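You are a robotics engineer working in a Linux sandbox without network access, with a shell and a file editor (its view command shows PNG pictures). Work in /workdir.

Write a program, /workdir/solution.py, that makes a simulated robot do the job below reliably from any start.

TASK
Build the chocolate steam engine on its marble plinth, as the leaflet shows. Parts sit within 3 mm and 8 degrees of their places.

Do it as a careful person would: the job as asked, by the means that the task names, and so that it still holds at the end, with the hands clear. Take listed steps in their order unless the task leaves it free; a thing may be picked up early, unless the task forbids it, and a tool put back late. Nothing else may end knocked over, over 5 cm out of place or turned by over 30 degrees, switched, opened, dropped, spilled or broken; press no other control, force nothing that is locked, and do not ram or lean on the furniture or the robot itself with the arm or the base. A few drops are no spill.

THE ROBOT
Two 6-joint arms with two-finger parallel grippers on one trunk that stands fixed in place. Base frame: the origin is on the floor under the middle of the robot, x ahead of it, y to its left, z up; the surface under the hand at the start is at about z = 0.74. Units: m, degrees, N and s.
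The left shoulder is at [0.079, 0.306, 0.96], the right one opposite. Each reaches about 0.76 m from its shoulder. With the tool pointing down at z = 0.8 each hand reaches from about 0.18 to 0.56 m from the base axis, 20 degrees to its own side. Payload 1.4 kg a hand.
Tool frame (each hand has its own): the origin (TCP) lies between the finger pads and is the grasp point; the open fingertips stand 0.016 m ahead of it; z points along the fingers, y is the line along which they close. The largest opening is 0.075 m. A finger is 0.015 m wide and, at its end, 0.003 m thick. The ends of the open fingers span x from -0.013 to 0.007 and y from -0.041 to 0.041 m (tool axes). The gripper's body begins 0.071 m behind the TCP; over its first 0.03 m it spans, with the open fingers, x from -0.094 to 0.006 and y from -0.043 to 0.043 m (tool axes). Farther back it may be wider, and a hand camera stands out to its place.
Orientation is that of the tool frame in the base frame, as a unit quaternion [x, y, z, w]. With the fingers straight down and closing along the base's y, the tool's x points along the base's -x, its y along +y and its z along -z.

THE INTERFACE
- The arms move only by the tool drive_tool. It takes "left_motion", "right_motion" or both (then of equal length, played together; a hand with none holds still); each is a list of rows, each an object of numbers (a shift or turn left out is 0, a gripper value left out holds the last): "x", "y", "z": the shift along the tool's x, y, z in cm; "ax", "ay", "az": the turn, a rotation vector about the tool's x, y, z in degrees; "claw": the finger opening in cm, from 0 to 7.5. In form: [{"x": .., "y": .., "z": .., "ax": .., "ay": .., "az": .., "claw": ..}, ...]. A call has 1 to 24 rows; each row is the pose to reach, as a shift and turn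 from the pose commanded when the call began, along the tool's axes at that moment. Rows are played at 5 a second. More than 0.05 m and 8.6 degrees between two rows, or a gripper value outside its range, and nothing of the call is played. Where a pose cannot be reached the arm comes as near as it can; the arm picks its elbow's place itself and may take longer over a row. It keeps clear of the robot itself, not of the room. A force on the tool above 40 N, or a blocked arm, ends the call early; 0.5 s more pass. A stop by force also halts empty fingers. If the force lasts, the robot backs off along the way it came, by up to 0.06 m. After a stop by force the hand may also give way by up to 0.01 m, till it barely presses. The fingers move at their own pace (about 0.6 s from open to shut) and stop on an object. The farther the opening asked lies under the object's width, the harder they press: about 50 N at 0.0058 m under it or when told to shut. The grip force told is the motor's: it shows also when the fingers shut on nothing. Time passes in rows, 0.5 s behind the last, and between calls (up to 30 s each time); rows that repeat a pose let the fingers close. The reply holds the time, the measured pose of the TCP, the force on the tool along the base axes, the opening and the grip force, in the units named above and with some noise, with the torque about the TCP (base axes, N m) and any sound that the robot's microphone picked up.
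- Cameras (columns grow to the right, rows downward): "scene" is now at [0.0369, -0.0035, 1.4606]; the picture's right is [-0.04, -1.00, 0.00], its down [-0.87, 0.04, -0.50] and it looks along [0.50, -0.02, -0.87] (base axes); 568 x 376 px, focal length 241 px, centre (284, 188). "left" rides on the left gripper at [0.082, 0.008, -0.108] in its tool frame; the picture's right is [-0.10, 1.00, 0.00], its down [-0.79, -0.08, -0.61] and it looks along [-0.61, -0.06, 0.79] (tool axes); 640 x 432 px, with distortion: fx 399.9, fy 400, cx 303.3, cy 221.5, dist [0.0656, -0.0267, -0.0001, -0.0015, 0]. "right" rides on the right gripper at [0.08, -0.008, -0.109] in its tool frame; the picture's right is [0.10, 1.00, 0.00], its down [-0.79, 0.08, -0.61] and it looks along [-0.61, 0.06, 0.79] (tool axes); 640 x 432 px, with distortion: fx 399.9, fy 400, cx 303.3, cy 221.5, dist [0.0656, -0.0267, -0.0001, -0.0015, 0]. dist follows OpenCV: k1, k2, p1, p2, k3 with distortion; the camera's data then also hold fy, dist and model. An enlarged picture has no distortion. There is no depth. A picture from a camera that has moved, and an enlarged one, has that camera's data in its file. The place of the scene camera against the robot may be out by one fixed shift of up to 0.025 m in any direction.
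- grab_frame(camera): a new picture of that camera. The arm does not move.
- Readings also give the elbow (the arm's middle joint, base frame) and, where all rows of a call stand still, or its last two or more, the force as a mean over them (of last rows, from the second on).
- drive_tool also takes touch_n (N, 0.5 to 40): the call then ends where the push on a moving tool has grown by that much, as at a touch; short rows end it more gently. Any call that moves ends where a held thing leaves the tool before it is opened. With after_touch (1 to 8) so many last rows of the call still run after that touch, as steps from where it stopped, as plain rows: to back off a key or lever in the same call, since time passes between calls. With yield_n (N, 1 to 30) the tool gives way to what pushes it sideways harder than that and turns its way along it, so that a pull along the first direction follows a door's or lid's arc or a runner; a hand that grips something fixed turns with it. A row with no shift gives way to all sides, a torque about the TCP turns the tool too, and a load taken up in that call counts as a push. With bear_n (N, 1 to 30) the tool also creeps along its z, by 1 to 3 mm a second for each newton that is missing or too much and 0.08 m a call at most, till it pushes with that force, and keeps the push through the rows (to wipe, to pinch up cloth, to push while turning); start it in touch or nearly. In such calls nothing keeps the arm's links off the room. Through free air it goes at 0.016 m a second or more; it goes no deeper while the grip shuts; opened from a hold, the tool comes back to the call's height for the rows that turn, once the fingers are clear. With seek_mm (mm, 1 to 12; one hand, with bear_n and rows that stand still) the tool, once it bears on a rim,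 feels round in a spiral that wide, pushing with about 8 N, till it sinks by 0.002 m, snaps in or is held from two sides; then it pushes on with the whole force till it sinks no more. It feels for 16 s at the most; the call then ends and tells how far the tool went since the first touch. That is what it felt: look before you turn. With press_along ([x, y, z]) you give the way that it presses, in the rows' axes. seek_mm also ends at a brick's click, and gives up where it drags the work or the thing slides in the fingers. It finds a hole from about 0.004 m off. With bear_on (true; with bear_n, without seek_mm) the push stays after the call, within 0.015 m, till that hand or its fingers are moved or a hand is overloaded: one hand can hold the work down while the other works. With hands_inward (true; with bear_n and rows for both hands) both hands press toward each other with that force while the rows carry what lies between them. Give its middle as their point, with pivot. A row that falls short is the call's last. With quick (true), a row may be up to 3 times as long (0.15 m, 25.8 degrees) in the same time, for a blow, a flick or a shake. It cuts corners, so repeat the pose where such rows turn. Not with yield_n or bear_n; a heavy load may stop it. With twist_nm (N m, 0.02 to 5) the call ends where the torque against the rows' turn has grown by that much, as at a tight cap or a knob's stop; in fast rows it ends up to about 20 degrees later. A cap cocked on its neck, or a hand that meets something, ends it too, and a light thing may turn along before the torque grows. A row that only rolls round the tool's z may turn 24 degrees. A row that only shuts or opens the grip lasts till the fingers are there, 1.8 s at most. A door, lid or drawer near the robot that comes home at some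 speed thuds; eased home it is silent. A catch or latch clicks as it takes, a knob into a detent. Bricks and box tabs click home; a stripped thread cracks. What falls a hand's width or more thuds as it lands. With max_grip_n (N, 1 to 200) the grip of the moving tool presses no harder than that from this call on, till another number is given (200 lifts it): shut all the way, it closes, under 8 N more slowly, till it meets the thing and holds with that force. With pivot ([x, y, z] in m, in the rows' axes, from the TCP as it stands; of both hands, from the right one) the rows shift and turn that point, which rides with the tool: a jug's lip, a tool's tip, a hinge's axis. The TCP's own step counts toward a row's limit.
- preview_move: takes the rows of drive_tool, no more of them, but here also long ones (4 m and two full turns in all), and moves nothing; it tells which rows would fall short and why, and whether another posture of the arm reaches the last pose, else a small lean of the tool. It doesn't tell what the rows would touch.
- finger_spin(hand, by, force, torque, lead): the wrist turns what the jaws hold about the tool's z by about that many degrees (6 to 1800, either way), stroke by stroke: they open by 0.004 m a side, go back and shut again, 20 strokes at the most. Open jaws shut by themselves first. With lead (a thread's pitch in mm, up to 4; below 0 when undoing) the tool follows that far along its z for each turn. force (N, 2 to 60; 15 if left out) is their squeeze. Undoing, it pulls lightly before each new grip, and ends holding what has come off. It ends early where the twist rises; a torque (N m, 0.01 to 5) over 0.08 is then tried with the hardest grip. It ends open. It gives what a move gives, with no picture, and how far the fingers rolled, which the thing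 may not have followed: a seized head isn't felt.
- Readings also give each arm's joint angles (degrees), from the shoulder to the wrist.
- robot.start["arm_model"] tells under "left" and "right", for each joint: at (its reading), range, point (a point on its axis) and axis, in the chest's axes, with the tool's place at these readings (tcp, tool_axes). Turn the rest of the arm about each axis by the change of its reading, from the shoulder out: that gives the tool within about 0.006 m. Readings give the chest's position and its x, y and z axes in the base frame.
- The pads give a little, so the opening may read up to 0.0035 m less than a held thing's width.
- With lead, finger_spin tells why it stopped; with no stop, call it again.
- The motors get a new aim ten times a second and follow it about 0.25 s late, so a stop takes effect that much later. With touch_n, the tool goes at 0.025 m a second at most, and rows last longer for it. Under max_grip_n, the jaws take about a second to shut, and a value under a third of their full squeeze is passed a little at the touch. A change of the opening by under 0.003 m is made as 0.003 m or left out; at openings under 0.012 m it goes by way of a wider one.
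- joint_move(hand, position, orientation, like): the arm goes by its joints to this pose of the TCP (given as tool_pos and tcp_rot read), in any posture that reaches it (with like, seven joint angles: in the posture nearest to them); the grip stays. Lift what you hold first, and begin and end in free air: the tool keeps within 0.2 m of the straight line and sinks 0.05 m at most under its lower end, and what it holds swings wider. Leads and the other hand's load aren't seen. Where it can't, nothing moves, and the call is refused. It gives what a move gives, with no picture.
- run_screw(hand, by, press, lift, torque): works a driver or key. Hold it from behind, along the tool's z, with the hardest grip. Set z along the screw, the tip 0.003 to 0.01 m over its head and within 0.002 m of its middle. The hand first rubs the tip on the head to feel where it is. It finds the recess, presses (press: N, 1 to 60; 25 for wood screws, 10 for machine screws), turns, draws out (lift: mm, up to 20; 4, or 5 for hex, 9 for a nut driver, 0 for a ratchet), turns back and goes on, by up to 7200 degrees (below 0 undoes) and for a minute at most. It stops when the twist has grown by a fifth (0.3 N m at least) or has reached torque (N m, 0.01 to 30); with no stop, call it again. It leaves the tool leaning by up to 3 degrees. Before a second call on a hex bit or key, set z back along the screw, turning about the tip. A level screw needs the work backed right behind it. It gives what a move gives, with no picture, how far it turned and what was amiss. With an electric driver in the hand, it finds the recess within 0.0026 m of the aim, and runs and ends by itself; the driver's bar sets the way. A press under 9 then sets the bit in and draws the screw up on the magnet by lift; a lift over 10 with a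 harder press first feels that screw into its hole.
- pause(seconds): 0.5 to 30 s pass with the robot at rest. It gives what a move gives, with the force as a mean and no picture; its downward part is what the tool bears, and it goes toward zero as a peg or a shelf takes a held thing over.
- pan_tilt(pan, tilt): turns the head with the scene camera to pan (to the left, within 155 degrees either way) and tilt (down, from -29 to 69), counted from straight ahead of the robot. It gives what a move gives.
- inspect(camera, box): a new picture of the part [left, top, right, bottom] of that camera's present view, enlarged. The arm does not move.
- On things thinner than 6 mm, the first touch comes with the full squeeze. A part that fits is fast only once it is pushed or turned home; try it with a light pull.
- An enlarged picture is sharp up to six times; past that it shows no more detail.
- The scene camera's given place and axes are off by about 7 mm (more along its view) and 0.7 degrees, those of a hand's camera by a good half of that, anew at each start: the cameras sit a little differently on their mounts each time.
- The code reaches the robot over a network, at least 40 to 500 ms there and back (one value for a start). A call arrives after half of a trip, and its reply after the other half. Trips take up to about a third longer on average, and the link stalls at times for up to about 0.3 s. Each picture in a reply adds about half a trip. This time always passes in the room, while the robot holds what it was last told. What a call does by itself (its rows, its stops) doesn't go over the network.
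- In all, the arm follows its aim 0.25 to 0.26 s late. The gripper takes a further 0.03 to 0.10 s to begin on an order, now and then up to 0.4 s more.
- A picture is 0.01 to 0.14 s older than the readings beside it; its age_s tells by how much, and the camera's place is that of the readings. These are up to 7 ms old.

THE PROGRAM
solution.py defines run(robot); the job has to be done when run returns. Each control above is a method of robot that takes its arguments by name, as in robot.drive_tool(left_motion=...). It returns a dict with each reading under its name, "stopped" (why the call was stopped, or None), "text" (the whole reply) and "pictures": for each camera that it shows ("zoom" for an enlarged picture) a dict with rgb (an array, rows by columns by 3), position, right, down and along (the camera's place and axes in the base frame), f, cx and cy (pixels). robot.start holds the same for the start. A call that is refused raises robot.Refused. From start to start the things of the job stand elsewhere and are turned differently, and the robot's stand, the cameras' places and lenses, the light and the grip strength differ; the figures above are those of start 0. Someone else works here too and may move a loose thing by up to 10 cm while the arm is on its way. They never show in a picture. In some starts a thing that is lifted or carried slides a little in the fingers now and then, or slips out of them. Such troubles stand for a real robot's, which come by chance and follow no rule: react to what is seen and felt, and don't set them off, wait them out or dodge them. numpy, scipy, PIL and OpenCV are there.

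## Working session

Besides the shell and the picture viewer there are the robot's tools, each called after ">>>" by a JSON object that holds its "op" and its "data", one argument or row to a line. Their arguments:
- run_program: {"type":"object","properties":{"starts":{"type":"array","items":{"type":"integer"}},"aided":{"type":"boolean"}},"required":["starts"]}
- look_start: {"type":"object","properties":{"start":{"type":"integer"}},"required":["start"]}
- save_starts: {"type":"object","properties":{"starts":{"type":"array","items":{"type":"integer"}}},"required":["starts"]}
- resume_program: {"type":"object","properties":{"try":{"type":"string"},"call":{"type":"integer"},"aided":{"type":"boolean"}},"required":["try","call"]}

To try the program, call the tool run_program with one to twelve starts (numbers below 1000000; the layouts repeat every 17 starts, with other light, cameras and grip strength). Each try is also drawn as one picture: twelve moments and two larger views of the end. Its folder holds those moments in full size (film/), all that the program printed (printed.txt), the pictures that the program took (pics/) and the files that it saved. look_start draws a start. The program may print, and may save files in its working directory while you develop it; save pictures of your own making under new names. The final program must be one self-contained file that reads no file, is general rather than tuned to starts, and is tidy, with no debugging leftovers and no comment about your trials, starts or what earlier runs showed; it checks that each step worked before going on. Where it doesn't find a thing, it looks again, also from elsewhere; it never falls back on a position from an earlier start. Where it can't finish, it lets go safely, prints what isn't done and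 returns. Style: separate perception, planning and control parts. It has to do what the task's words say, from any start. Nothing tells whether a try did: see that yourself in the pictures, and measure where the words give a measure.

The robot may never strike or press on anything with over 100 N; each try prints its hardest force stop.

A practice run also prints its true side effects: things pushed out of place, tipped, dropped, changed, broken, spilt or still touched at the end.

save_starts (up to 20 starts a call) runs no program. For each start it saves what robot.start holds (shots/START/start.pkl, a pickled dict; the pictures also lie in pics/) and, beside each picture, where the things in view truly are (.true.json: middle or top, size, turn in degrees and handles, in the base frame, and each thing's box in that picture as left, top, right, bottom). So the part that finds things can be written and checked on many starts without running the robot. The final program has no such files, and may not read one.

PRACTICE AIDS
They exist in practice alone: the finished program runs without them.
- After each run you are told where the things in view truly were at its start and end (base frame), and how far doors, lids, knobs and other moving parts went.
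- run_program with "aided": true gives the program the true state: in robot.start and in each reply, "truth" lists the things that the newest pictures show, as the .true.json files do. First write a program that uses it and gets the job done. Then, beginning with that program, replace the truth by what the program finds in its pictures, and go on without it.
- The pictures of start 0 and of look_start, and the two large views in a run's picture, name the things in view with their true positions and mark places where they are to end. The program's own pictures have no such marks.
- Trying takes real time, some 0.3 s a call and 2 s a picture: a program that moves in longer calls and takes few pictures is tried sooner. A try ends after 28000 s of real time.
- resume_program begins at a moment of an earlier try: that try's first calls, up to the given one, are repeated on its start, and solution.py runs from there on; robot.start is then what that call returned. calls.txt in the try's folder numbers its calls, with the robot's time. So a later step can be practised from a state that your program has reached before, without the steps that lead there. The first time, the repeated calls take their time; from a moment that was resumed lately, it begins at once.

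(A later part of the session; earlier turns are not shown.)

```bash
cd /workdir; cat runs/004*/printed.txt; cat runs/004*/calls.txt; ls runs/004*/pics
```

```text
== drive L real 0.65 [] ['stopped', 'text', 't', 'left_tool_pos', 'left_tcp_rot', 'left_ft_force', 'left_wrist_torque', 'left_finger_gap', 'left_grasp_force', 'left_joint angles', 'left_elbow', 'right_tool_pos', 'right_tcp_rot', 'right_ft_force', 'right_wrist_torque', 'right_finger_gap', 'right_grasp_force', 'right_joint angles', 'right_elbow', "left joints allow a turn about the tool's z of", 'chest position', 'chest axes', 'head pan, tilt', 'pictures']
t: 1.3
left_tool_pos: [0.302, 0.3853, 0.9248]
left_tcp_rot: [0.001, 1.0, 0.006, -0.002]
left_ft_force: [-0.4, -0.4, 0.5]
left_wrist_torque: [-0.01, 0.02, 0.0]
left_finger_gap: 0.075
left_grasp_force: 0.1
left_joint angles: [-16.2, 7.1, 0.0, 109.7, 63.2, 90.7, -16.3]
left_elbow: [0.111, 0.3151, 1.2221]
right_tool_pos: [0.3136, -0.2393, 1.0252]
right_tcp_rot: [0.001, 1.0, 0.003, -0.002]
right_ft_force: [0.1, -0.6, 0.4]
right_wrist_torque: [-0.05, -0.01, 0.0]
right_finger_gap: 0.075
right_grasp_force: 0.1
right_joint angles: [11.3, 7.8, 0.0, 86.0, 86.4, 89.7, 11.4]
right_elbow: [0.1151, -0.2889, 1.2221]
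left joints allow a turn about the tool's z of: [100.0, -140.0]
chest position: [0.0, -0.0002, 0.9599]
chest axes: [[1.0, 0.0, 0.0], [0.0, 1.0, 0.0], [0.0, 0.0, 1.0]]
head pan, tilt: [-2.4, 60.2]
== drive LR real 0.42 [] ['stopped', 'text', 't', 'left_tool_pos', 'left_tcp_rot', 'left_ft_force', 'left_wrist_torque', 'left_finger_gap', 'left_grasp_force', 'left_joint angles', 'left_elbow', 'right_tool_pos', 'right_tcp_rot', 'right_ft_force', 'right_wrist_torque', 'right_finger_gap', 'right_grasp_force', 'right_joint angles', 'right_elbow', 'right hand out of reach, approached as far as the arm can', "left joints allow a turn about the tool's z of", "right joints allow a turn about the tool's z of", 'chest position', 'chest axes', 'head pan, tilt', 'pictures']
t: 2.1
left_tool_pos: [0.3009, 0.3857, 0.9403]
left_tcp_rot: [0.0, 1.0, 0.004, -0.006]
left_ft_force: [-1.0, -0.5, -0.6]
left_wrist_torque: [-0.02, -0.04, 0.02]
left_finger_gap: 0.075
left_grasp_force: 0.1
left_joint angles: [-16.3, 6.8, 0.0, 106.6, 67.2, 90.7, -16.4]
left_elbow: [0.1092, 0.3139, 1.2218]
right_tool_pos: [0.313, -0.2393, 1.0313]
right_tcp_rot: [0.001, 1.0, 0.003, -0.001]
right_ft_force: [-1.3, -0.4, -0.8]
right_wrist_torque: [0.02, -0.04, 0.01]
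right_finger_gap: 0.075
right_grasp_force: 0.0
right_joint angles: [11.3, 7.9, 0.0, 84.5, 87.7, 89.7, 11.4]
right_elbow: [0.1151, -0.2889, 1.2221]
right hand out of reach, approached as far as the arm can: row 1 (row 1: joint 4 at its end (1 is at the shoulder); short by 0.014 m and 0.0 degrees)
left joints allow a turn about the tool's z of: [100.0, -140.0]
right joints allow a turn about the tool's z of: [110.0, -140.0]
chest position: [0.0, -0.0002, 0.9599]
chest axes: [[1.0, 0.0, 0.0], [0.0, 1.0, 0.0], [0.0, 0.0, 1.0]]
head pan, tilt: [-2.4, 60.2]
== pause real 0.51 [] ['stopped', 'text', 't', 'left_tool_pos', 'left_tcp_rot', 'left_ft_force', 'left_mean force', 'left_wrist_torque', 'left_finger_gap', 'left_grasp_force', 'left_joint angles', 'left_elbow', 'right_tool_pos', 'right_tcp_rot', 'right_ft_force', 'right_mean force', 'right_wrist_torque', 'right_finger_gap', 'right_grasp_force', 'right_joint angles', 'right_elbow', 'chest position', 'chest axes', 'head pan, tilt', 'pictures']
t: 3.2
left_tool_pos: [0.3011, 0.3857, 0.9402]
left_tcp_rot: [0.0, 1.0, 0.005, -0.006]
left_ft_force: [-0.2, -0.4, -0.2]
left_mean force: [0.11, -0.35, -0.43]
left_wrist_torque: [0.07, 0.0, 0.05]
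left_finger_gap: 0.075
left_grasp_force: 0.0
left_joint angles: [-16.3, 6.8, 0.0, 106.6, 67.1, 90.7, -16.3]
left_elbow: [0.1092, 0.3139, 1.2218]
right_tool_pos: [0.3131, -0.2393, 1.0313]
right_tcp_rot: [0.001, 1.0, 0.003, -0.001]
right_ft_force: [-1.0, 0.1, -1.7]
right_mean force: [-0.83, -0.38, -0.59]
right_wrist_torque: [-0.01, -0.02, -0.02]
right_finger_gap: 0.075
right_grasp_force: 0.0
right_joint angles: [11.3, 7.8, 0.0, 84.5, 87.7, 89.7, 11.4]
right_elbow: [0.1151, -0.2889, 1.2221]
chest position: [0.0, -0.0002, 0.9599]
chest axes: [[1.0, 0.0, 0.0], [0.0, 1.0, 0.0], [0.0, 0.0, 1.0]]
head pan, tilt: [-2.4, 60.2]
== jm real 0.53 [] ['stopped', 'text', 't', 'left_tool_pos', 'left_tcp_rot', 'left_ft_force', 'left_wrist_torque', 'left_finger_gap', 'left_grasp_force', 'left_joint angles', 'left_elbow', 'right_tool_pos', 'right_tcp_rot', 'right_ft_force', 'right_wrist_torque', 'right_finger_gap', 'right_grasp_force', 'right_joint angles', 'right_elbow', 'chest position', 'chest axes', 'head pan, tilt', 'pictures']
t: 4.2
left_tool_pos: [0.3496, 0.3002, 0.9501]
left_tcp_rot: [-0.001, 1.0, 0.001, 0.003]
left_ft_force: [-3.6, 1.3, -1.7]
left_wrist_torque: [0.02, 0.0, -0.04]
left_finger_gap: 0.075
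left_grasp_force: 0.1
left_joint angles: [-0.1, 13.5, 0.0, 96.2, 70.0, 90.1, 0.0]
left_elbow: [0.1422, 0.3002, 1.2169]
right_tool_pos: [0.3132, -0.2402, 1.0312]
right_tcp_rot: [0.002, 1.0, 0.003, -0.001]
right_ft_force: [0.2, -0.1, -0.2]
right_wrist_torque: [0.04, -0.01, -0.01]
right_finger_gap: 0.075
right_grasp_force: 0.0
right_joint angles: [11.2, 7.8, 0.0, 84.5, 87.7, 89.7, 11.4]
right_elbow: [0.1151, -0.2889, 1.2221]
chest position: [0.0, -0.0002, 0.9599]
chest axes: [[1.0, 0.0, 0.0], [0.0, 1.0, 0.0], [0.0, 0.0, 1.0]]
head pan, tilt: [-2.4, 60.2]
== jm real 0.37 [] ['stopped', 'text', 't', 'left_tool_pos', 'left_tcp_rot', 'left_ft_force', 'left_wrist_torque', 'left_finger_gap', 'left_grasp_force', 'left_joint angles', 'left_elbow', 'right_tool_pos', 'right_tcp_rot', 'right_ft_force', 'right_wrist_torque', 'right_finger_gap', 'right_grasp_force', 'right_joint angles', 'right_elbow', 'chest position', 'chest axes', 'head pan, tilt', 'pictures']
t: 5.1
left_tool_pos: [0.3521, 0.3007, 0.9506]
left_tcp_rot: [-0.002, 1.0, 0.0, 0.004]
left_ft_force: [-1.3, 0.8, 0.0]
left_wrist_torque: [0.01, -0.02, -0.01]
left_finger_gap: 0.075
left_grasp_force: 0.1
left_joint angles: [-0.1, 13.9, 0.0, 95.6, 70.2, 90.0, 0.1]
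left_elbow: [0.144, 0.3001, 1.2162]
right_tool_pos: [0.3131, -0.2393, 1.0312]
right_tcp_rot: [0.001, 1.0, 0.003, -0.001]
right_ft_force: [-0.7, 1.1, -0.9]
right_wrist_torque: [0.0, -0.04, -0.01]
right_finger_gap: 0.075
right_grasp_force: 0.0
right_joint angles: [11.3, 7.9, 0.0, 84.5, 87.7, 89.7, 11.4]
right_elbow: [0.1151, -0.2889, 1.2221]
chest position: [0.0, -0.0002, 0.9599]
chest axes: [[1.0, 0.0, 0.0], [0.0, 1.0, 0.0], [0.0, 0.0, 1.0]]
head pan, tilt: [-2.4, 60.2]
== pt real 0.76 [] ['stopped', 'text', 't', 'left_tool_pos', 'left_tcp_rot', 'left_ft_force', 'left_wrist_torque', 'left_finger_gap', 'left_grasp_force', 'left_joint angles', 'left_elbow', 'right_tool_pos', 'right_tcp_rot', 'right_ft_force', 'right_wrist_torque', 'right_finger_gap', 'right_grasp_force', 'right_joint angles', 'right_elbow', 'chest position', 'chest axes', 'head pan, tilt', 'pictures']
t: 6.4
left_tool_pos: [0.3521, 0.3007, 0.9506]
left_tcp_rot: [-0.002, 1.0, 0.0, 0.004]
left_ft_force: [-0.7, 0.9, -0.5]
left_wrist_torque: [0.02, 0.0, -0.02]
left_finger_gap: 0.075
left_grasp_force: 0.0
left_joint angles: [-0.1, 13.9, 0.0, 95.6, 70.1, 90.0, 0.1]
left_elbow: [0.144, 0.3001, 1.2162]
right_tool_pos: [0.3131, -0.2393, 1.0312]
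right_tcp_rot: [0.001, 1.0, 0.003, -0.001]
right_ft_force: [-1.8, 0.3, -0.7]
right_wrist_torque: [-0.03, -0.03, -0.04]
right_finger_gap: 0.075
right_grasp_force: 0.1
right_joint angles: [11.3, 7.9, 0.0, 84.5, 87.7, 89.7, 11.4]
right_elbow: [0.1151, -0.2889, 1.2221]
chest position: [0.0, -0.0002, 0.9599]
chest axes: [[1.0, 0.0, 0.0], [0.0, 1.0, 0.0], [0.0, 0.0, 1.0]]
head pan, tilt: [10.0, 54.9]
== grab real 0.65 ['left'] ['stopped', 'text', 'taken', 'pictures']
taken
== insp real 0.52 ['zoom'] ['stopped', 'text', '2.92 times; it has an f, cx and cy of its own', 'pictures']
2.92 times; it has an f, cx and cy of its own
{'position': array([0.2688, 0.3092, 1.0571]), 'right': array([0.0957, 0.9954, 0.001 ]), 'down': array([ 0.7828, -0.0759,  0.6176]), 'along': array([ 0.6148, -0.0583, -0.7865]), 'f': 1166.1, 'cx': 300.1, 'cy': 352.1, 'age_s': 0.097, 'rgb': (435, 640, 3)}
== prev real 0.17 [] ['stopped', 'text', 'left hand would fall short', 'pictures']
left hand would fall short: row 1 (row 1: joint 4 at its end (1 is at the shoulder); short by 0.275 m and 0.0 degrees; no clear posture reaches the last pose from here)
== claw real 2.32 [] ['stopped', 'text', 't', 'left_tool_pos', 'left_tcp_rot', 'left_ft_force', 'left_mean force', 'left_wrist_torque', 'left_finger_gap', 'left_grasp_force', 'left_joint angles', 'left_elbow', 'right_tool_pos', 'right_tcp_rot', 'right_ft_force', 'right_mean force', 'right_wrist_torque', 'right_finger_gap', 'right_grasp_force', 'right_joint angles', 'right_elbow', "left joints allow a turn about the tool's z of", 'chest position', 'chest axes', 'head pan, tilt', 'pictures']
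t: 12.2
left_tool_pos: [0.3522, 0.3004, 0.9503]
left_tcp_rot: [-0.002, 1.0, 0.0, 0.0]
left_ft_force: [-0.7, 0.0, 0.1]
left_mean force: [-0.41, 0.04, -0.11]
left_wrist_torque: [-0.02, 0.0, 0.02]
left_finger_gap: 0.0
left_grasp_force: 0.0
left_joint angles: [-0.1, 14.3, 0.0, 95.2, 70.5, 90.0, 0.2]
left_elbow: [0.1451, 0.3, 1.2161]
right_tool_pos: [0.3132, -0.2393, 1.0313]
right_tcp_rot: [0.001, 1.0, 0.003, -0.001]
right_ft_force: [-0.7, 0.0, -1.1]
right_mean force: [-0.68, -0.07, -0.55]
right_wrist_torque: [0.02, -0.02, 0.05]
right_finger_gap: 0.075
right_grasp_force: 0.0
right_joint angles: [11.3, 7.9, 0.0, 84.5, 87.7, 89.7, 11.4]
right_elbow: [0.1151, -0.2889, 1.2221]
left joints allow a turn about the tool's z of: [120.0, -120.0]
chest position: [0.0, -0.0002, 0.9599]
chest axes: [[1.0, 0.0, 0.0], [0.0, 1.0, 0.0], [0.0, 0.0, 1.0]]
head pan, tilt: [10.0, 54.9]
== touch real 0.62 [] ['stopped', 'text', 't', 'left_tool_pos', 'left_tcp_rot', 'left_ft_force', 'left_wrist_torque', 'left_finger_gap', 'left_grasp_force', 'left_joint angles', 'left_elbow', 'right_tool_pos', 'right_tcp_rot', 'right_ft_force', 'right_wrist_torque', 'right_finger_gap', 'right_grasp_force', 'right_joint angles', 'right_elbow', "left joints allow a turn about the tool's z of", 'chest position', 'chest axes', 'head pan, tilt', 'pictures']
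t: 13.2
left_tool_pos: [0.3521, 0.3006, 0.9415]
left_tcp_rot: [-0.003, 1.0, 0.0, 0.002]
left_ft_force: [-2.3, -0.2, 0.7]
left_wrist_torque: [-0.03, 0.01, 0.0]
left_finger_gap: 0.0
left_grasp_force: 0.0
left_joint angles: [-0.1, 14.4, 0.0, 97.1, 68.4, 90.0, 0.2]
left_elbow: [0.1451, 0.3, 1.2161]
right_tool_pos: [0.3132, -0.2393, 1.0313]
right_tcp_rot: [0.001, 1.0, 0.003, -0.001]
right_ft_force: [-0.1, 0.4, 0.2]
right_wrist_torque: [-0.03, 0.01, 0.0]
right_finger_gap: 0.075
right_grasp_force: 0.1
right_joint angles: [11.3, 7.9, 0.0, 84.5, 87.7, 89.7, 11.4]
right_elbow: [0.1151, -0.2889, 1.2221]
left joints allow a turn about the tool's z of: [120.0, -120.0]
chest position: [0.0, -0.0002, 0.9599]
chest axes: [[1.0, 0.0, 0.0], [0.0, 1.0, 0.0], [0.0, 0.0, 1.0]]
head pan, tilt: [10.0, 54.9]
matmul 0.1628732681274414
2
1 1.3 s drive_tool
2 2.1 s drive_tool
3 3.2 s pause
4 4.2 s joint_move
5 5.1 s joint_move
6 6.4 s pan_tilt
7 6.5 s grab_frame
8 6.7 s inspect
9 6.9 s preview_move
10 12.2 s drive_tool
11 13.2 s drive_tool
000_left.json
000_left.png
000_right.json
000_right.png
000_scene.json
000_scene.png
008_left.json
008_left.png
009_zoom.json
009_zoom.png
```

>>> {"op": "save_starts", "data": {
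  "starts": [17,27,44,1000]
}}

```text
shots/17: start.pkl, pics/000_scene.true.json, pics/000_right.true.json, pics/000_left.true.json
shots/27: start.pkl, pics/000_scene.true.json, pics/000_right.true.json, pics/000_left.true.json
shots/44: start.pkl, pics/000_scene.true.json, pics/000_right.true.json, pics/000_left.true.json
shots/1000: start.pkl, pics/000_scene.true.json, pics/000_right.true.json, pics/000_left.true.json
```

```bash
cd /workdir; python3 - <<'E'
import pickle,numpy as np,json
from scipy.spatial.transform import Rotation as Ro
np.set_printoptions(precision=4,suppress=True,linewidth=200)
for s in [0,17,10,27,44,14,1000]:
    t=json.load(open(f'shots/{s}/pics/000_scene.true.json'))['things']
    d=pickle.load(open(f'shots/{s}/start.pkl','rb'))
    print(s,t[0]['centre'],t[0]['yaw'],t[1]['centre'],d['left_tool_pos'],d['head pan, tilt'],d['chest position'],d['pictures']['scene']['position'],d['pictures']['scene']['f'],d['pictures']['left']['f'],d['pictures']['left']['rgb'].shape,d['pictures']['scene']['rgb'].shape)
# bring each arm model to a zero configuration
for side in ['left','right']:
  allp=[]
  for s in range(17):
    d=pickle.load(open(f'shots/{s}/start.pkl','rb')); m=d['arm_model'][side]
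    P=np.array(m['point']);A=np.array(m['axis']);tcp=np.array(m['tcp']);Rt=np.array(m['tool_axes']).T
    ref=np.array([0,0,0,90,0,90,0.])
    for j in [6,5,4,3,1,0]:
        R=Ro.from_rotvec(A[j]/np.linalg.norm(A[j])*np.radians(ref[j]-m['at'][j])).as_matrix()
        for k in range(j+1,7):
            P[k]=P[j]+R@(P[k]-P[j]);A[k]=R@A[k]
        tcp=P[j]+R@(tcp-P[j]);Rt=R@Rt
    allp.append(np.vstack([P,tcp,A,Rt.T]))
  allp=np.array(allp); print(side); print(np.hstack([allp.mean(0),allp.std(0)]))
for s in range(17):
    d=pickle.load(open(f'shots/{s}/start.pkl','rb'))
    o=[]
    for side in ['left','right']:
        R=Ro.from_quat(d[side+'_tcp_rot']).as_matrix();p=d['pictures'][side]
        o+=list(R.T@(p['position']-d[side+'_tool_pos']))+list(R.T@p['along'])+[p['f']]
    print(s,np.array(o),d['pictures']['scene']['f'],d['pictures']['scene']['position'])
E
```

```text
0 [0.492, -0.061, 0.774] -99.0 [0.56, 0.29, 0.763] [0.3034, 0.3854, 0.9624] [-2.4, 60.2] [0.0, -0.0002, 0.9599] [ 0.0369 -0.0035  1.4606] 240.9 399.9 (432, 640, 3) (376, 568, 3)
17 [0.492, -0.061, 0.774] -99.0 [0.56, 0.29, 0.763] [0.3034, 0.3855, 0.9624] [-2.6, 60.8] [-0.0001, 0.0, 0.9597] [ 0.0358 -0.0037  1.4597] 267.1 399.9 (432, 640, 3) (376, 568, 3)
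10 [0.482, 0.037, 0.774] -93.0 [0.37, 0.12, 0.757] [0.2664, 0.4594, 0.962] [-0.4, 66.3] [0.0001, -0.0002, 0.96] [ 0.0264 -0.0005  1.4523] 270.0 399.9 (432, 640, 3) (376, 568, 3)
27 [0.482, 0.037, 0.774] -93.0 [0.37, 0.12, 0.757] [0.2661, 0.4588, 0.9619] [13.2, 59.4] [-0.0001, 0.0, 0.9601] [0.0359 0.0193 1.4617] 238.4 399.9 (432, 640, 3) (376, 568, 3)
44 [0.482, 0.037, 0.774] -93.0 [0.37, 0.12, 0.757] [0.2645, 0.4567, 1.022] [4.4, 60.4] [-0.0002, -0.0002, 0.9601] [0.0363 0.0064 1.4602] 217.2 399.9 (432, 640, 3) (376, 568, 3)
14 [0.49, 0.15, 0.774] -90.0 [0.289, 0.426, 0.757] [0.2565, 0.4702, 0.9622] [9.5, 58.9] [-0.0, 0.0001, 0.96] [0.0379 0.0141 1.4625] 215.0 399.9 (432, 640, 3) (376, 568, 3)
1000 [0.49, 0.15, 0.774] -90.0 [0.289, 0.426, 0.757] [0.2561, 0.4697, 0.9916] [18.7, 52.3] [0.0001, -0.0001, 0.96] [0.044  0.0305 1.4728] 263.9 399.9 (432, 640, 3) (376, 568, 3)
left
[[ 0.06    0.3    -0.0409  0.      0.      0.    ]
 [ 0.08    0.3    -0.      0.      0.      0.    ]
 [ 0.08    0.3    -0.      0.      0.      0.    ]
 [ 0.08    0.3     0.264   0.      0.      0.    ]
 [ 0.325   0.3     0.324   0.      0.      0.    ]
 [ 0.399   0.3     0.3635  0.0001  0.      0.    ]
 [ 0.4343  0.3     0.324   0.      0.      0.0001]
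 [ 0.5653  0.3     0.28    0.0001  0.      0.0001]
 [ 0.      0.     -1.      0.      0.      0.    ]
 [ 0.      1.      0.      0.0001  0.      0.    ]
 [ 0.      0.      0.      0.      0.      0.    ]
 [ 0.      1.      0.      0.0001  0.      0.    ]
 [ 0.      1.      0.      0.0001  0.      0.    ]
 [-0.     -0.      1.      0.0001  0.      0.    ]
 [-1.      0.     -0.      0.      0.0001  0.0001]
 [ 0.     -0.     -1.      0.0001  0.0001  0.    ]
 [ 0.      1.      0.      0.0001  0.      0.0001]
 [ 1.     -0.      0.      0.      0.0001  0.0001]]
right
[[ 0.06   -0.3    -0.0409  0.      0.      0.    ]
 [ 0.08   -0.3    -0.      0.      0.      0.    ]
 [ 0.08   -0.3    -0.      0.      0.      0.    ]
 [ 0.08   -0.3     0.264   0.      0.      0.    ]
 [ 0.325  -0.3     0.324   0.      0.      0.    ]
 [ 0.399  -0.3     0.3635  0.      0.      0.0001]
 [ 0.4343 -0.3     0.324   0.      0.      0.0001]
 [ 0.5653 -0.3     0.28    0.      0.      0.0001]
 [ 0.      0.      1.      0.      0.      0.    ]
 [ 0.      1.      0.      0.0001  0.      0.    ]
 [ 0.      0.      0.      0.      0.      0.    ]
 [ 0.      1.     -0.      0.0001  0.      0.    ]
 [ 0.      1.     -0.      0.0001  0.      0.    ]
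 [-0.      0.     -1.      0.0001  0.      0.    ]
 [ 1.     -0.     -0.      0.      0.0001  0.0001]
 [-0.     -0.     -1.      0.0001  0.0001  0.    ]
 [ 0.      1.     -0.      0.0001  0.      0.0001]
 [ 1.     -0.     -0.      0.      0.0001  0.0001]]
0 [  0.0827   0.0092  -0.107   -0.6107  -0.0602   0.7896 399.9      0.0801  -0.0078  -0.1096  -0.6101   0.0586   0.7901 399.9   ] 240.9 [ 0.0369 -0.0035  1.4606]
1 [  0.0793   0.0075  -0.1089  -0.6093  -0.0585   0.7907 399.9      0.0801  -0.0077  -0.1095  -0.6089   0.0593   0.791  399.9   ] 280.5 [ 0.0359 -0.0024  1.4596]
2 [  0.079    0.007   -0.1086  -0.6078  -0.0597   0.7918 399.9      0.0799  -0.0076  -0.1097  -0.6074   0.0587   0.7922 399.9   ] 226.9 [0.0331 0.0194 1.4592]
3 [  0.0802   0.0093  -0.1085  -0.6088  -0.0604   0.791  399.9      0.0802  -0.0071  -0.1096  -0.6103   0.0584   0.79   399.9   ] 252.7 [0.0384 0.0166 1.4633]
4 [  0.0813   0.0078  -0.1085  -0.6094  -0.0589   0.7908 399.9      0.0802  -0.0075  -0.1095  -0.6092   0.0592   0.7908 399.9   ] 230.7 [0.026  0.0049 1.4521]
5 [  0.0797   0.0088  -0.1085  -0.6094  -0.0583   0.7907 399.9      0.08    -0.0074  -0.1094  -0.6092   0.0601   0.7907 399.9   ] 279.0 [ 0.0399 -0.0002  1.4633]
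6 [  0.0814   0.0073  -0.1087  -0.6071  -0.0614   0.7922 399.9      0.0805  -0.0073  -0.1094  -0.6085   0.0575   0.7916 399.9   ] 212.4 [0.0391 0.0128 1.4634]
7 [  0.0793   0.0082  -0.1084  -0.609   -0.0603   0.7908 399.9      0.0799  -0.0078  -0.1096  -0.6096   0.0589   0.7905 399.9   ] 237.5 [0.0302 0.0138 1.456 ]
8 [  0.0799   0.0092  -0.1086  -0.6097  -0.0597   0.7904 399.9      0.0801  -0.0076  -0.1094  -0.6102   0.0605   0.79   399.9   ] 256.6 [0.0354 0.022  1.4618]
9 [  0.0789   0.0084  -0.1085  -0.6105  -0.06     0.7897 399.9      0.0798  -0.008   -0.1099  -0.6097   0.0594   0.7904 399.9   ] 257.3 [0.036  0.0155 1.461 ]
10 [  0.0812   0.0069  -0.1083  -0.6075  -0.0585   0.7921 399.9      0.0802  -0.0082  -0.1096  -0.6077   0.0613   0.7918 399.9   ] 270.0 [ 0.0264 -0.0005  1.4523]
11 [  0.0815   0.0079  -0.1083  -0.6097  -0.0602   0.7903 399.9      0.0803  -0.0073  -0.1096  -0.6082   0.0583   0.7917 399.9   ] 275.7 [0.0334 0.0265 1.4613]
12 [  0.0805   0.0069  -0.108   -0.6089  -0.0586   0.7911 399.9      0.0801  -0.0081  -0.1092  -0.6091   0.0591   0.7909 399.9   ] 236.4 [0.0341 0.0221 1.4608]
13 [  0.079    0.0077  -0.1087  -0.6094  -0.0608   0.7906 399.9      0.0799  -0.0077  -0.1095  -0.6088   0.0595   0.7911 399.9   ] 289.8 [0.0473 0.0044 1.471 ]
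14 [  0.0802   0.0067  -0.1087  -0.6084  -0.0591   0.7914 399.9      0.0808  -0.0081  -0.1094  -0.6084   0.0598   0.7914 399.9   ] 215.0 [0.0379 0.0141 1.4625]
15 [  0.0788   0.0074  -0.1083  -0.6094  -0.059    0.7907 399.9      0.0797  -0.0078  -0.1095  -0.6085   0.0588   0.7913 399.9   ] 214.8 [0.0215 0.0125 1.4498]
16 [  0.08     0.0061  -0.1081  -0.6085  -0.0586   0.7915 399.9      0.0801  -0.008   -0.1098  -0.6096   0.0592   0.7905 399.9   ] 279.5 [0.0423 0.0028 1.4655]
```

```bash
mkdir -p /workdir/src /workdir/exp; cd /workdir; cat > src/10_geometry.py <<'E'
import itertools
from dataclasses import dataclass, field

import cv2
import numpy as np
from scipy import ndimage
from scipy.spatial import ConvexHull
from scipy.spatial.transform import Rotation

MM = 1e-3
DEG = np.pi / 180
X, Y, Z = np.eye(3)


# ======================================================================================
# Geometry
# ======================================================================================

def unit(v):
    v = np.asarray(v, float)
    return v / np.maximum(np.linalg.norm(v, axis=-1, keepdims=True), 1e-12)


def rot(vector):
    """Rotation matrix (or a stack of them) of a rotation vector."""
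    return Rotation.from_rotvec(vector).as_matrix()


def rotvec(R):
    return Rotation.from_matrix(R).as_rotvec()


def pose(R=np.eye(3), p=(0, 0, 0)):
    """4 x 4 pose (or a stack of them) from rotation and position."""
    R, p = np.asarray(R, float), np.asarray(p, float)
    T = np.zeros(np.broadcast_shapes(R.shape[:-2], p.shape[:-1]) + (4, 4))
    T[..., :3, :3], T[..., :3, 3], T[..., 3, 3] = R, p, 1
    return T


def shift(p):
    return pose(p=p)


def inv(T):
    Rt = np.swapaxes(T[..., :3, :3], -1, -2)
    return pose(Rt, -(Rt @ T[..., :3, 3:])[..., 0])


def apply(T, points):
    return np.asarray(points) @ np.swapaxes(T[..., :3, :3], -1, -2) + (T[:3, 3] if T.ndim == 2 else T[..., None, :3, 3])


def step_pose(d):
    """Pose of a small step: three shifts and a rotation vector."""
    return pose(rot(d[..., 3:]), d[..., :3])


def pose_step(T):
    return np.concatenate([T[..., :3, 3], rotvec(T[..., :3, :3])], -1)


def turn_between(a, b):
    """The smallest rotation that takes direction a to direction b."""
    a, b = unit(a), unit(b)
    axis = np.cross(a, b)
    if np.linalg.norm(axis) < 1e-9 and a @ b < 0:
        axis = np.cross(a, X if abs(a[0]) < 0.9 else Y) * 1e-9
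    return rot(unit(axis) * np.arctan2(np.linalg.norm(axis), a @ b))


def angle_between(a, b):
    return np.arccos(np.clip(np.sum(unit(a) * unit(b), -1), -1, 1))


def pose_gap(A, B):
    """Distance and angle between two poses."""
    d = pose_step(inv(A) @ B)
    return np.linalg.norm(d[..., :3], axis=-1), np.linalg.norm(d[..., 3:], axis=-1)


def blend(A, B, share):
    """Poses on the straight way from A to B."""
    share = np.asarray(share, float)[..., None]
    turn = rotvec(A[:3, :3].T @ B[:3, :3])
    return pose(A[:3, :3] @ rot(share * turn), A[:3, 3] + share * (B[:3, 3] - A[:3, 3]))
E
cat > src/20_kinematics.py <<'E'


# ======================================================================================
# Arm kinematics
# ======================================================================================

SIDES = ("left", "right")
ARM_BASE = {"left": np.array([0.06, 0.3, 0.96]), "right": np.array([0.06, -0.3, 0.96])}
SHOULDER_OUT, UPPER_ARM, FOREARM, WRIST_LINK = 0.02, 0.264, np.array([0.245, 0, 0.06]), 0.074
WRIST_TO_TCP = np.array([0.044, 0, 0.1663])
TOOL_AT_ZERO = np.array([[0, 0, 1], [0, 1, 0], [-1, 0, 0]], float)
# base yaw, shoulder, elbow, wrist pitch, wrist yaw, roll; the elbow is straight at 14 degrees
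JOINT_LOW = np.array([-140, -88, 14, -88, -88, -118]) * DEG
JOINT_HIGH = np.array([140, 118, 175, 88, 88, 118]) * DEG


def arm_chain(side, q):
    """Shoulder, elbow, wrist and hand centre (..., 4, 3) and the tool pose at joint angles q."""
    q = np.asarray(q, float)
    shape = q.shape[:-1]
    q = q.reshape(-1, 6)
    base = rot(q[:, :1] * Z)
    upper = base @ rot(q[:, 1:2] * Y)
    fore = upper @ rot((q[:, 2:3] - np.pi / 2) * Y)
    link = fore @ rot(q[:, 3:4] * Y)
    tool = link @ rot(q[:, 4:5] * Z) @ rot(q[:, 5:6] * X) @ TOOL_AT_ZERO
    steps = [ARM_BASE[side] + base @ X * SHOULDER_OUT, upper @ Z * UPPER_ARM, fore @ FOREARM, link @ X * WRIST_LINK]
    points = np.cumsum(np.stack(steps, 1), 1)
    return points.reshape(shape + (4, 3)), pose(tool, points[:, 3] + tool @ WRIST_TO_TCP).reshape(shape + (4, 4))


def forward(side, q):
    return arm_chain(side, q)[1]


def inverse(side, T):
    """Joint angles (elbow up) for tool poses, and the room left to the nearest limit (negative: out of reach)."""
    shape = T.shape[:-2]
    T = T.reshape(-1, 4, 4)
    centre = T[:, :3, 3] - T[:, :3, :3] @ WRIST_TO_TCP - ARM_BASE[side]
    yaw = np.arctan2(centre[:, 1], centre[:, 0])
    M = rot(-yaw[:, None] * Z) @ T[:, :3, :3] @ TOOL_AT_ZERO.T
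    pitch = np.arctan2(-M[:, 2, 0], M[:, 0, 0])
    out = np.hypot(centre[:, 0], centre[:, 1]) - SHOULDER_OUT - WRIST_LINK * np.cos(pitch)
    up = centre[:, 2] + WRIST_LINK * np.sin(pitch)
    fore, crank = np.linalg.norm(FOREARM), np.arctan2(FOREARM[2], FOREARM[0])
    cos_bend = (out ** 2 + up ** 2 - UPPER_ARM ** 2 - fore ** 2) / (2 * UPPER_ARM * fore)
    bend = np.arccos(np.clip(cos_bend, -1, 1))
    shoulder = np.arctan2(out, up) - np.arctan2(fore * np.sin(bend), UPPER_ARM + fore * np.cos(bend))
    elbow = bend + crank
    wrist = (pitch - shoulder - elbow + 1.5 * np.pi) % (2 * np.pi) - np.pi
    q = np.stack([yaw, shoulder, elbow, wrist, np.arcsin(np.clip(M[:, 1, 0], -1, 1)),
                  np.arctan2(-M[:, 1, 2], M[:, 1, 1])], -1)
    room = np.minimum(q - JOINT_LOW, JOINT_HIGH - q).min(-1) - np.maximum(cos_bend - 1, 0)
    return q.reshape(shape + (6,)), room.reshape(shape)
E
cat > build.py <<'E'
"""build.py [main.py] : concatenate src/*.py (+ an experiment) into solution.py; lib.py is always the plain library."""
import sys,glob
parts=''.join(open(f).read() for f in sorted(glob.glob('/workdir/src/*.py')))
open('/workdir/lib.py','w').write(parts)
extra=''.join('\n\n'+open(f).read() for f in sys.argv[1:])
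open('/workdir/solution.py','w').write(parts+extra)
E
cat > exp/common.py <<'E'
import pickle, time
class Rig:
    """Minimal open-loop driver for data collection."""
    def __init__(s, robot):
        s.robot=robot; s.r=robot.start; s.cmd={k:s.read(k) for k in SIDES}; s.log=[]
    def read(s,k): return pose(Rotation.from_quat(s.r[k+'_tcp_rot']).as_matrix(), s.r[k+'_tool_pos'])
    def q(s,k): return inverse(k,s.read(k))[0]
    def jm(s,k,T):
        s.r=s.robot.joint_move(hand=k,position=T[:3,3].tolist(),orientation=Rotation.from_matrix(T[:3,:3]).as_quat().tolist()); s.cmd[k]=T.copy()
    def rows(s,k,Ts,claw=None,**kw):
        for i in range(0,len(Ts),24):
            rows=[]
            for T in Ts[i:i+24]:
                d=pose_step(inv(s.cmd[k])@T)
                row=dict(zip(['x','y','z','ax','ay','az'],np.r_[d[:3]*100,d[3:]/DEG].tolist()))
                if claw is not None: row['claw']=claw*100
                rows.append(row)
            s.r=s.robot.drive_tool(**{k+'_motion':rows},**kw); s.cmd[k]=Ts[i:i+24][-1].copy()
            if s.r['stopped'] or 'reach' in s.r['text']: print('!!',s.r['stopped'],[l for l in s.r['text'].split('\n') if 'reach' in l])
    def line(s,k,T,step=0.04,**kw):
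        d,a=pose_gap(s.cmd[k],T); n=int(max(d/step,a/(7*DEG)))+1
        s.rows(k,blend(s.cmd[k],T,np.arange(1,n+1)/n),**kw)
    def joints(s,k,T,**kw):
        q0=inverse(k,s.cmd[k])[0]; q1=inverse(k,T)[0]
        for n in range(1,200):
            Ts=forward(k,q0+(q1-q0)*np.linspace(0,1,n+1)[:,None]); d,a=pose_gap(Ts[:-1],Ts[1:])
            if d.max()<0.045 and a.max()<8*DEG: break
        s.rows(k,Ts[1:],**kw)
    def pic(s,cam,box=None,tag=None):
        r=s.robot.grab_frame(camera=cam) if box is None else s.robot.inspect(camera=cam,box=[float(b) for b in box])
        p=dict(r['pictures'][cam if box is None else 'zoom'])
        p['jpg']=cv2.imencode('.png',p['rgb'])[1]; rgb=p.pop('rgb')
        p.update(cam=cam,tag=tag,truth=r.get('truth'),read={k:v for k,v in s.r.items() if k not in('pictures','text','truth')},cmd={k:v.copy() for k,v in s.cmd.items()})
        s.log.append(p); return dict(p,rgb=rgb)
    def save(s,name='log.pkl'): pickle.dump(s.log,open(name,'wb'))
def cam_of(p): return pose(np.stack([p['right'],p['down'],p['along']],1),p['position'])
def tool_dir(az,tilt,roll):
    return rot(Z*az)@rot(Y*(np.pi/2-tilt))@rot(X*roll)@TOOL_AT_ZERO
E
cat > exp/e1.py <<'E'
def run(robot):
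    g=Rig(robot); rng=np.random.default_rng(0); np.set_printoptions(precision=1,suppress=True,linewidth=200)
    k='left'
    for mode in ['jm','rows']:
      for i in range(6):
        while True:
            T=pose(tool_dir(rng.uniform(-.8,.2),rng.uniform(0,.7),rng.uniform(-1.5,1.5)),[rng.uniform(.3,.62),rng.uniform(.1,.4),0.88])
            if inverse(k,T)[1]>5*DEG: break
        t=g.r['t']
        g.jm(k,T) if mode=='jm' else g.joints(k,T)
        e=lambda: ((g.read(k)[:3,3]-T[:3,3])/MM, (g.q(k)-inverse(k,T)[0])/DEG, np.array(g.r[k+'_ft_force']))
        print(mode,round(g.r['t']-t,1),*e(),inverse(k,T)[0]/DEG)
        g.r=robot.pause(seconds=1.5); print('   pause',*e())
        for j in range(3):
            if mode=='jm':
                T=shift(rng.uniform(-2,2,3)*MM)@T; t=g.r['t']; g.jm(k,T); print('   small',round(g.r['t']-t,1),*e())
            else:
                qc=inverse(k,g.cmd[k])[0]+inverse(k,T)[0]-g.q(k)
                g.rows(k,forward(k,qc[None])); print('   corr',*e())
E
python3 build.py exp/common.py exp/e1.py; python3 - <<'E'
from lib import *
import pickle
d=pickle.load(open('shots/3/start.pkl','rb'))
for k in SIDES:
    T=pose(Rotation.from_quat(d[k+'_tcp_rot']).as_matrix(),d[k+'_tool_pos'])
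    q,r=inverse(k,T); print(np.round(q/DEG,1),d[k+'_joint angles'],pose_gap(forward(k,q),T))
E
```

```text
[35.7  4.2 97.9 77.5  0.6 35.6] [-35.7, 4.2, 0.0, 97.9, 77.6, 90.6, -35.7] (np.float64(5.551115123125783e-17), np.float64(1.6809282797275322e-16))
[30.  14.  92.5 73.6  0.3 29.9] [30.1, 14.0, 0.0, 92.4, 73.6, 89.8, 30.0] (np.float64(1.2412670766236366e-16), np.float64(2.269912553993514e-16))
```

>>> {"op": "run_program", "data": {
  "starts": [0,5]
}}

```text
start 0: the program ran to its end; ended at 79 s after 60 calls; force stops 0; side effects: none; picture: runs/006_start0/film.png
truly, at the start (base frame, m): marble track plinth middle [0.492, -0.061, 0.774], turned -99.0 degrees; chocolate wheelset middle [0.56, 0.29, 0.763], turned -113.0 degrees; chocolate wheelset middle [0.287, 0.057, 0.757], turned -167.0 degrees; chocolate wheelset middle [0.332, 0.334, 0.757], turned -22.0 degrees; chocolate footplate middle [0.678, 0.377, 0.755], turned -7.0 degrees; chocolate boiler middle [0.669, 0.073, 0.768], turned 153.0 degrees; steam dome middle [0.605, -0.163, 0.751], turned 129.0 degrees; chocolate lamp middle [0.379, -0.262, 0.75], turned 96.0 degrees; chocolate cab middle [0.572, -0.379, 0.774], turned 86.0 degrees; cab roof middle [0.675, 0.283, 0.755], turned 143.0 degrees; coal bunker middle [0.513, -0.453, 0.758], turned -93.0 degrees; coal truffle middle [0.346, -0.347, 0.752], turned 6.0 degrees; coal truffle middle [0.464, -0.35, 0.758], turned -68.0 degrees; parts board middle [0.578, 0.271, 0.745], turned -88.0 degrees; parts board middle [0.58, -0.345, 0.743], turned -90.0 degrees
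truly, at the end (base frame, m): marble track plinth middle [0.492, -0.061, 0.774], turned -99.0 degrees; chocolate wheelset middle [0.56, 0.29, 0.763], turned -113.0 degrees; chocolate wheelset middle [0.287, 0.057, 0.757], turned -167.0 degrees; chocolate wheelset middle [0.332, 0.334, 0.757], turned -22.0 degrees; chocolate footplate middle [0.678, 0.377, 0.755], turned -7.0 degrees; chocolate boiler middle [0.669, 0.073, 0.768], turned 153.0 degrees; steam dome middle [0.605, -0.163, 0.751], turned 129.0 degrees; chocolate lamp middle [0.379, -0.262, 0.75], turned 96.0 degrees; chocolate cab middle [0.572, -0.379, 0.774], turned 86.0 degrees; cab roof middle [0.675, 0.283, 0.755], turned 143.0 degrees; coal bunker middle [0.513, -0.453, 0.758], turned -93.0 degrees; coal truffle middle [0.346, -0.347, 0.752], turned 6.0 degrees; coal truffle middle [0.464, -0.35, 0.758], turned -68.0 degrees; parts board middle [0.578, 0.271, 0.745], turned -88.0 degrees; parts board middle [0.58, -0.345, 0.743], turned -90.0 degrees
 [-0.4 -0.   1.9] [ 0.  -0.4  0.4 -0.2 -0.1  0. ] [-1.3 -0.1 -0.5]
rows 2.8 [ 0.1  1.  -4.5] [ 0.1  0.6 -0.2 -0.1 -0.   0.3] [-1.7 -1.8  0.3] [ 11.   38.5  84.8  18.2  -0.4 -59.9]
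   pause [ 0.1  0.1 -4.6] [-0.   0.6 -0.1 -0.2  0.   0.3] [1.3 1.  0.2]
   corr [0.3 0.2 1.1] [-0.  -0.1 -0.1  0.2  0.2  0. ] [-0.2  0.2 -0.2]
   corr [0.5 0.1 0.9] [ 0.1 -0.  -0.  -0.1 -0.3 -0.2] [1.3 0.5 0.5]
   corr [-0.  -1.4  0.1] [-0.1 -0.1  0.2 -0.1 -0.  -0.2] [-3.   0.4 -0.1]
rows 1.5 [-0.4 -0.4  2.8] [-0.1 -0.8  0.8 -0.5  0.   0.1] [4.1 0.6 0.7] [ 13.   45.3  65.   50.8  -3.8 -35. ]
   pause [-0.4 -0.5  2.5] [-0.1 -0.8  0.8 -0.6  0.   0.1] [ 0.  -0.6  0.4]
   corr [-0.   0.7 -1.1] [ 0.1  0.5 -0.6  0.5 -0.   0.2] [-1.7 -0.8 -0.8]
   corr [ 0.4 -0.3 -0.9] [-0.   0.5 -0.7  0.5  0.   0. ] [-0.1 -0.5  0.1]
   corr [-1.1 -0.5 -2.7] [ 0.  -0.2  1.  -0.7 -0.  -0.3] [ 2.1 -0.6 -0.6]
rows 2.0 [-1.4  0.  -3.7] [ 0.   0.1  0.7 -0.7 -0.2  0.4] [ 4.1 -1.6 -1.5] [-19.8  33.6  88.2  34.4   6.6 -95.6]
   pause [-1.6  0.2 -4.2] [ 0.1  0.2  0.6 -0.5 -0.3  0.4] [ 0.2 -0.3 -0.5]
   corr [-0.8  0.  -0.5] [ 0.   0.1 -0.1  0.3 -0.2 -0.1] [-0.6 -0.4 -2.1]
   corr [1.9 0.3 1.5] [ 0.1 -0.1 -0.  -0.3  0.1 -0.2] [ 0.7 -0.1  0.3]
   corr [0.4 1.9 0.5] [ 0.1 -0.1 -0.   0.2  0.4 -0.2] [ 0.1 -0.4 -2.3]
rows 4.6 [ 0.4  0.  -0.4] [-0.   0.3 -0.2  0.   0.  -0.1] [0.2 0.5 0.7] [  3.3 -13.4 142.4  30.6  -2.   79.1]
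   pause [ 0.3  0.5 -0.5] [ 0.1  0.3 -0.2  0.  -0.  -0.2] [ 0.6  0.5 -0.2]
   corr [-0.5 -0.2 -0.1] [ 0.  -0.2  0.2 -0.  -0.1  0.1] [1.8 0.3 0.2]
   corr [-0.3 -0.1  0.2] [ 0.  -0.2  0.1  0.  -0.1  0.1] [-0.9 -0.4 -0.8]
   corr [-0.3 -0.1  0.2] [ 0.  -0.2  0.1  0.  -0.1  0.1] [-0.2  0.1 -1.1]
rows 1.8 [ 0.7 -0.2  0.7] [ 0.1 -0.2  0.1 -0.3 -0.2  0.1] [ 1.4 -0.2 -0.1] [-34.2  16.4 109.1  44.8   0.5  63.6]
   pause [ 0.9 -0.1  0.7] [ 0.2 -0.2  0.1 -0.3 -0.2  0.1] [-0.9  1.   0.7]
   corr [ 0.4 -0.9 -0.1] [-0.   0.2 -0.3  0.1 -0.1  0.2] [-1.7  1.2  0. ]
   corr [ 0.1  0.2 -0.6] [ 0.1  0.3 -0.2  0.3 -0.   0.1] [ 0.4 -0.3  0.1]
   corr [-1.4  0.5 -1.3] [-0.1 -0.   0.3 -0.2  0.1 -0.5] [ 0.9 -0.6 -0.4]
rows 2.3 [-0.7  0.5  0.7] [-0.  -0.4  0.6 -0.4  0.2  0. ] [-4.6 -0.5 -0.6] [ -3.   42.   70.2  46.4 -10.2  33.7]
   pause [-0.3  1.3  1.2] [ 0.  -0.4  0.5 -0.3  0.3 -0. ] [-0.9  0.4 -0.6]
   corr [-0.4  0.2 -0.3] [ 0.  -0.   0.1  0.  -0.1  0.3] [-2.  -0.3  0.7]
   corr [-0.1 -0.2  0.3] [ 0.  -0.  -0.   0.  -0.1 -0.4] [-5.6 -0.1 -0.1]
   corr [ 0.7 -0.6  0.5] [ 0.   0.1 -0.2  0.  -0.2 -0.1] [-0.5  0.4  0.4]

start 5: the program ran to its end; ended at 90 s after 60 calls; force stops 0; side effects: none; picture: runs/006_start5/film.png
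truly, at the start (base frame, m): marble track plinth middle [0.497, -0.054, 0.774], turned -92.0 degrees; chocolate wheelset middle [0.337, 0.015, 0.757], turned -161.0 degrees; chocolate wheelset middle [0.417, 0.128, 0.76], turned -81.0 degrees; chocolate wheelset middle [0.36, 0.334, 0.763], turned -173.0 degrees; chocolate footplate middle [0.607, 0.436, 0.754], turned -8.0 degrees; chocolate boiler middle [0.639, 0.309, 0.772], turned 146.0 degrees; chocolate funnel middle [0.401, -0.391, 0.764], turned 41.0 degrees; steam dome middle [0.385, -0.052, 0.751], turned 143.0 degrees; sand dome middle [0.459, -0.256, 0.754], turned 17.0 degrees; chocolate lamp middle [0.528, -0.268, 0.756], turned -126.0 degrees; chocolate cab middle [0.637, -0.141, 0.768], turned -92.0 degrees; cab roof middle [0.613, 0.044, 0.749], turned -8.0 degrees; coal truffle middle [0.54, -0.471, 0.758], turned -77.0 degrees; coal truffle middle [0.549, -0.525, 0.758], turned 173.0 degrees; parts board middle [0.469, -0.381, 0.743], turned -108.0 degrees; parts board middle [0.494, 0.281, 0.745], turned -77.0 degrees
truly, at the end (base frame, m): marble track plinth middle [0.497, -0.054, 0.774], turned -92.0 degrees; chocolate wheelset middle [0.337, 0.015, 0.757], turned -161.0 degrees; chocolate wheelset middle [0.417, 0.128, 0.76], turned -81.0 degrees; chocolate wheelset middle [0.36, 0.334, 0.763], turned -173.0 degrees; chocolate footplate middle [0.607, 0.436, 0.754], turned -8.0 degrees; chocolate boiler middle [0.639, 0.309, 0.772], turned 146.0 degrees; chocolate funnel middle [0.401, -0.391, 0.764], turned 41.0 degrees; steam dome middle [0.385, -0.052, 0.751], turned 143.0 degrees; sand dome middle [0.459, -0.256, 0.754], turned 17.0 degrees; chocolate lamp middle [0.528, -0.268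, 0.756], turned -126.0 degrees; chocolate cab middle [0.637, -0.141, 0.768], turned -92.0 degrees; cab roof middle [0.613, 0.044, 0.749], turned -8.0 degrees; coal truffle middle [0.54, -0.471, 0.758], turned -77.0 degrees; coal truffle middle [0.549, -0.525, 0.758], turned 173.0 degrees; parts board middle [0.494, 0.281, 0.745], turned -77.0 degrees; parts board middle [0.469, -0.381, 0.743], turned -108.0 degrees
  0.1  1.8] [ 0.1 -0.5  0.5 -0.4 -0.4  0.3] [-2.2  0.1  0.4]
rows 3.1 [-0.6  0.8 -4.1] [ 0.1  0.6 -0.3  0.3  0.   0.6] [-3.8 -0.9 -0.3] [ 11.   38.5  84.8  18.2  -0.4 -59.9]
   pause [-0.2  0.7 -3.6] [ 0.1  0.5 -0.2  0.2  0.   0. ] [ 0.3  0.3 -1.2]
   corr [0.2 0.2 0. ] [-0.  -0.1  0.2 -0.4  0.1  0.1] [ 1.2  0.2 -0.2]
   corr [-0.4 -1.2 -0.6] [-0.2  0.1 -0.3  0.5  0.1  0.1] [-4.8 -0.2 -0.6]
   corr [ 1.  -0.4  1.3] [ 0.  -0.1  0.1 -0.3 -0.2  0. ] [ 0.1  0.1 -0.5]
rows 1.6 [-0.2 -0.7  1.1] [-0.  -0.4  0.6 -0.5 -0.1  0.1] [-2.9 -0.8 -0.5] [ 13.   45.3  65.   50.8  -3.8 -35. ]
   pause [-0.1 -0.8  1.3] [-0.  -0.4  0.5 -0.4 -0.1 -0. ] [-1.3 -1.5 -1. ]
   corr [ 0.4 -0.6  0.1] [-0.  -0.   0.  -0.1 -0.1 -0. ] [-1.4 -1.  -0.5]
   corr [ 0.3 -0.1 -0.1] [-0.   0.3 -0.5  0.4  0.   0. ] [-5.1 -1.4 -1.2]
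   corr [-0.   0.7  0. ] [ 0.1  0.3 -0.5  0.4  0.   0.1] [-0.7 -0.2 -1.1]
rows 2.3 [-0.9 -0.5 -4.5] [-0.   0.4  0.4 -0.5 -0.2  0.1] [-3.9  0.7  1. ] [-19.8  33.6  88.2  34.4   6.6 -95.6]
   pause [-0.9 -0.5 -4.3] [-0.   0.4  0.3 -0.5 -0.2  0.1] [ 1.4 -0.4 -0.4]
   corr [-0.3  0.2 -1.1] [ 0.1  0.2 -0.1  0.2 -0.2  0.1] [-1.2  0.3 -1.4]
   corr [ 1.1 -0.4  1.9] [-0.1 -0.1 -0.2  0.1  0.3 -0.2] [ 2.6 -1.4 -0.3]
   corr [0.2 0.  1.6] [-0.1 -0.2 -0.1  0.2  0.2 -0.3] [0.8 0.2 0.3]
rows 4.9 [-1.2  0.4 -0.1] [ 0.1 -0.  -0.   0.3  0.1 -0.1] [ 1.7 -0.3  0.4] [  3.3 -13.4 142.4  30.6  -2.   79.1]
   pause [-1.3  0.4 -0.1] [ 0.  -0.  -0.   0.3  0.1 -0.3] [-0.3 -0.2  0. ]
   corr [-0.2  0.   0.7] [-0.1 -0.2  0.   0.1  0.1  0. ] [-0.7 -0.1  0.3]
   corr [0.8 0.1 0.6] [-0.  -0.1 -0.  -0.2  0.1  0. ] [ 0.4 -0.4  0.8]
   corr [-0.2 -0.1 -0.5] [-0.1 -0.2  0.4 -0.4  0.1 -0. ] [ 0.  -0.4  1.3]
rows 2.0 [ 1.3 -1.1  2.9] [ 0.1 -0.3 -0.4  0.2 -0.4  0. ] [-0.4  0.9  0.6] [-34.2  16.4 109.1  44.8   0.5  63.6]
   pause [ 1.3 -1.2  3. ] [ 0.1 -0.3 -0.4  0.2 -0.4  0.1] [-1.3  0.3 -0.7]
   corr [ 0.2 -0.2  0.1] [ 0.   0.3 -0.4  0.4 -0.   0.1] [ 0.   0.3 -0.1]
   corr [-0.2  0.  -0.3] [ 0.   0.2 -0.2  0.3 -0.   0.1] [ 0.2  1.1 -1. ]
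   corr [-0.5  0.9 -2.2] [ 0.  -0.   0.6 -0.7  0.1 -0.3] [ 0.8 -0.9 -1.3]
rows 2.5 [0.9 0.3 3.2] [ 0.  -0.4 -0.  -0.  -0.   0.3] [-4.9 -0.2 -1.2] [ -3.   42.   70.2  46.4 -10.2  33.7]
   pause [1.  0.9 3.6] [ 0.1 -0.3 -0.2  0.1 -0.   0.3] [-0.5  0.4 -0.2]
   corr [-0.6 -0.4  0.1] [-0.1  0.  -0.1  0.2  0.2 -0.3] [3.6 0.6 0. ]
   corr [-0.2  0.3 -1.5] [ 0.   0.1  0.2 -0.2  0.1 -0.2] [ 0.9 -0.6  0.5]
   corr [-0.2  0.4 -1.4] [ 0.   0.1  0.2 -0.2  0.   0.2] [ 0.  -0.3  0.1]
```

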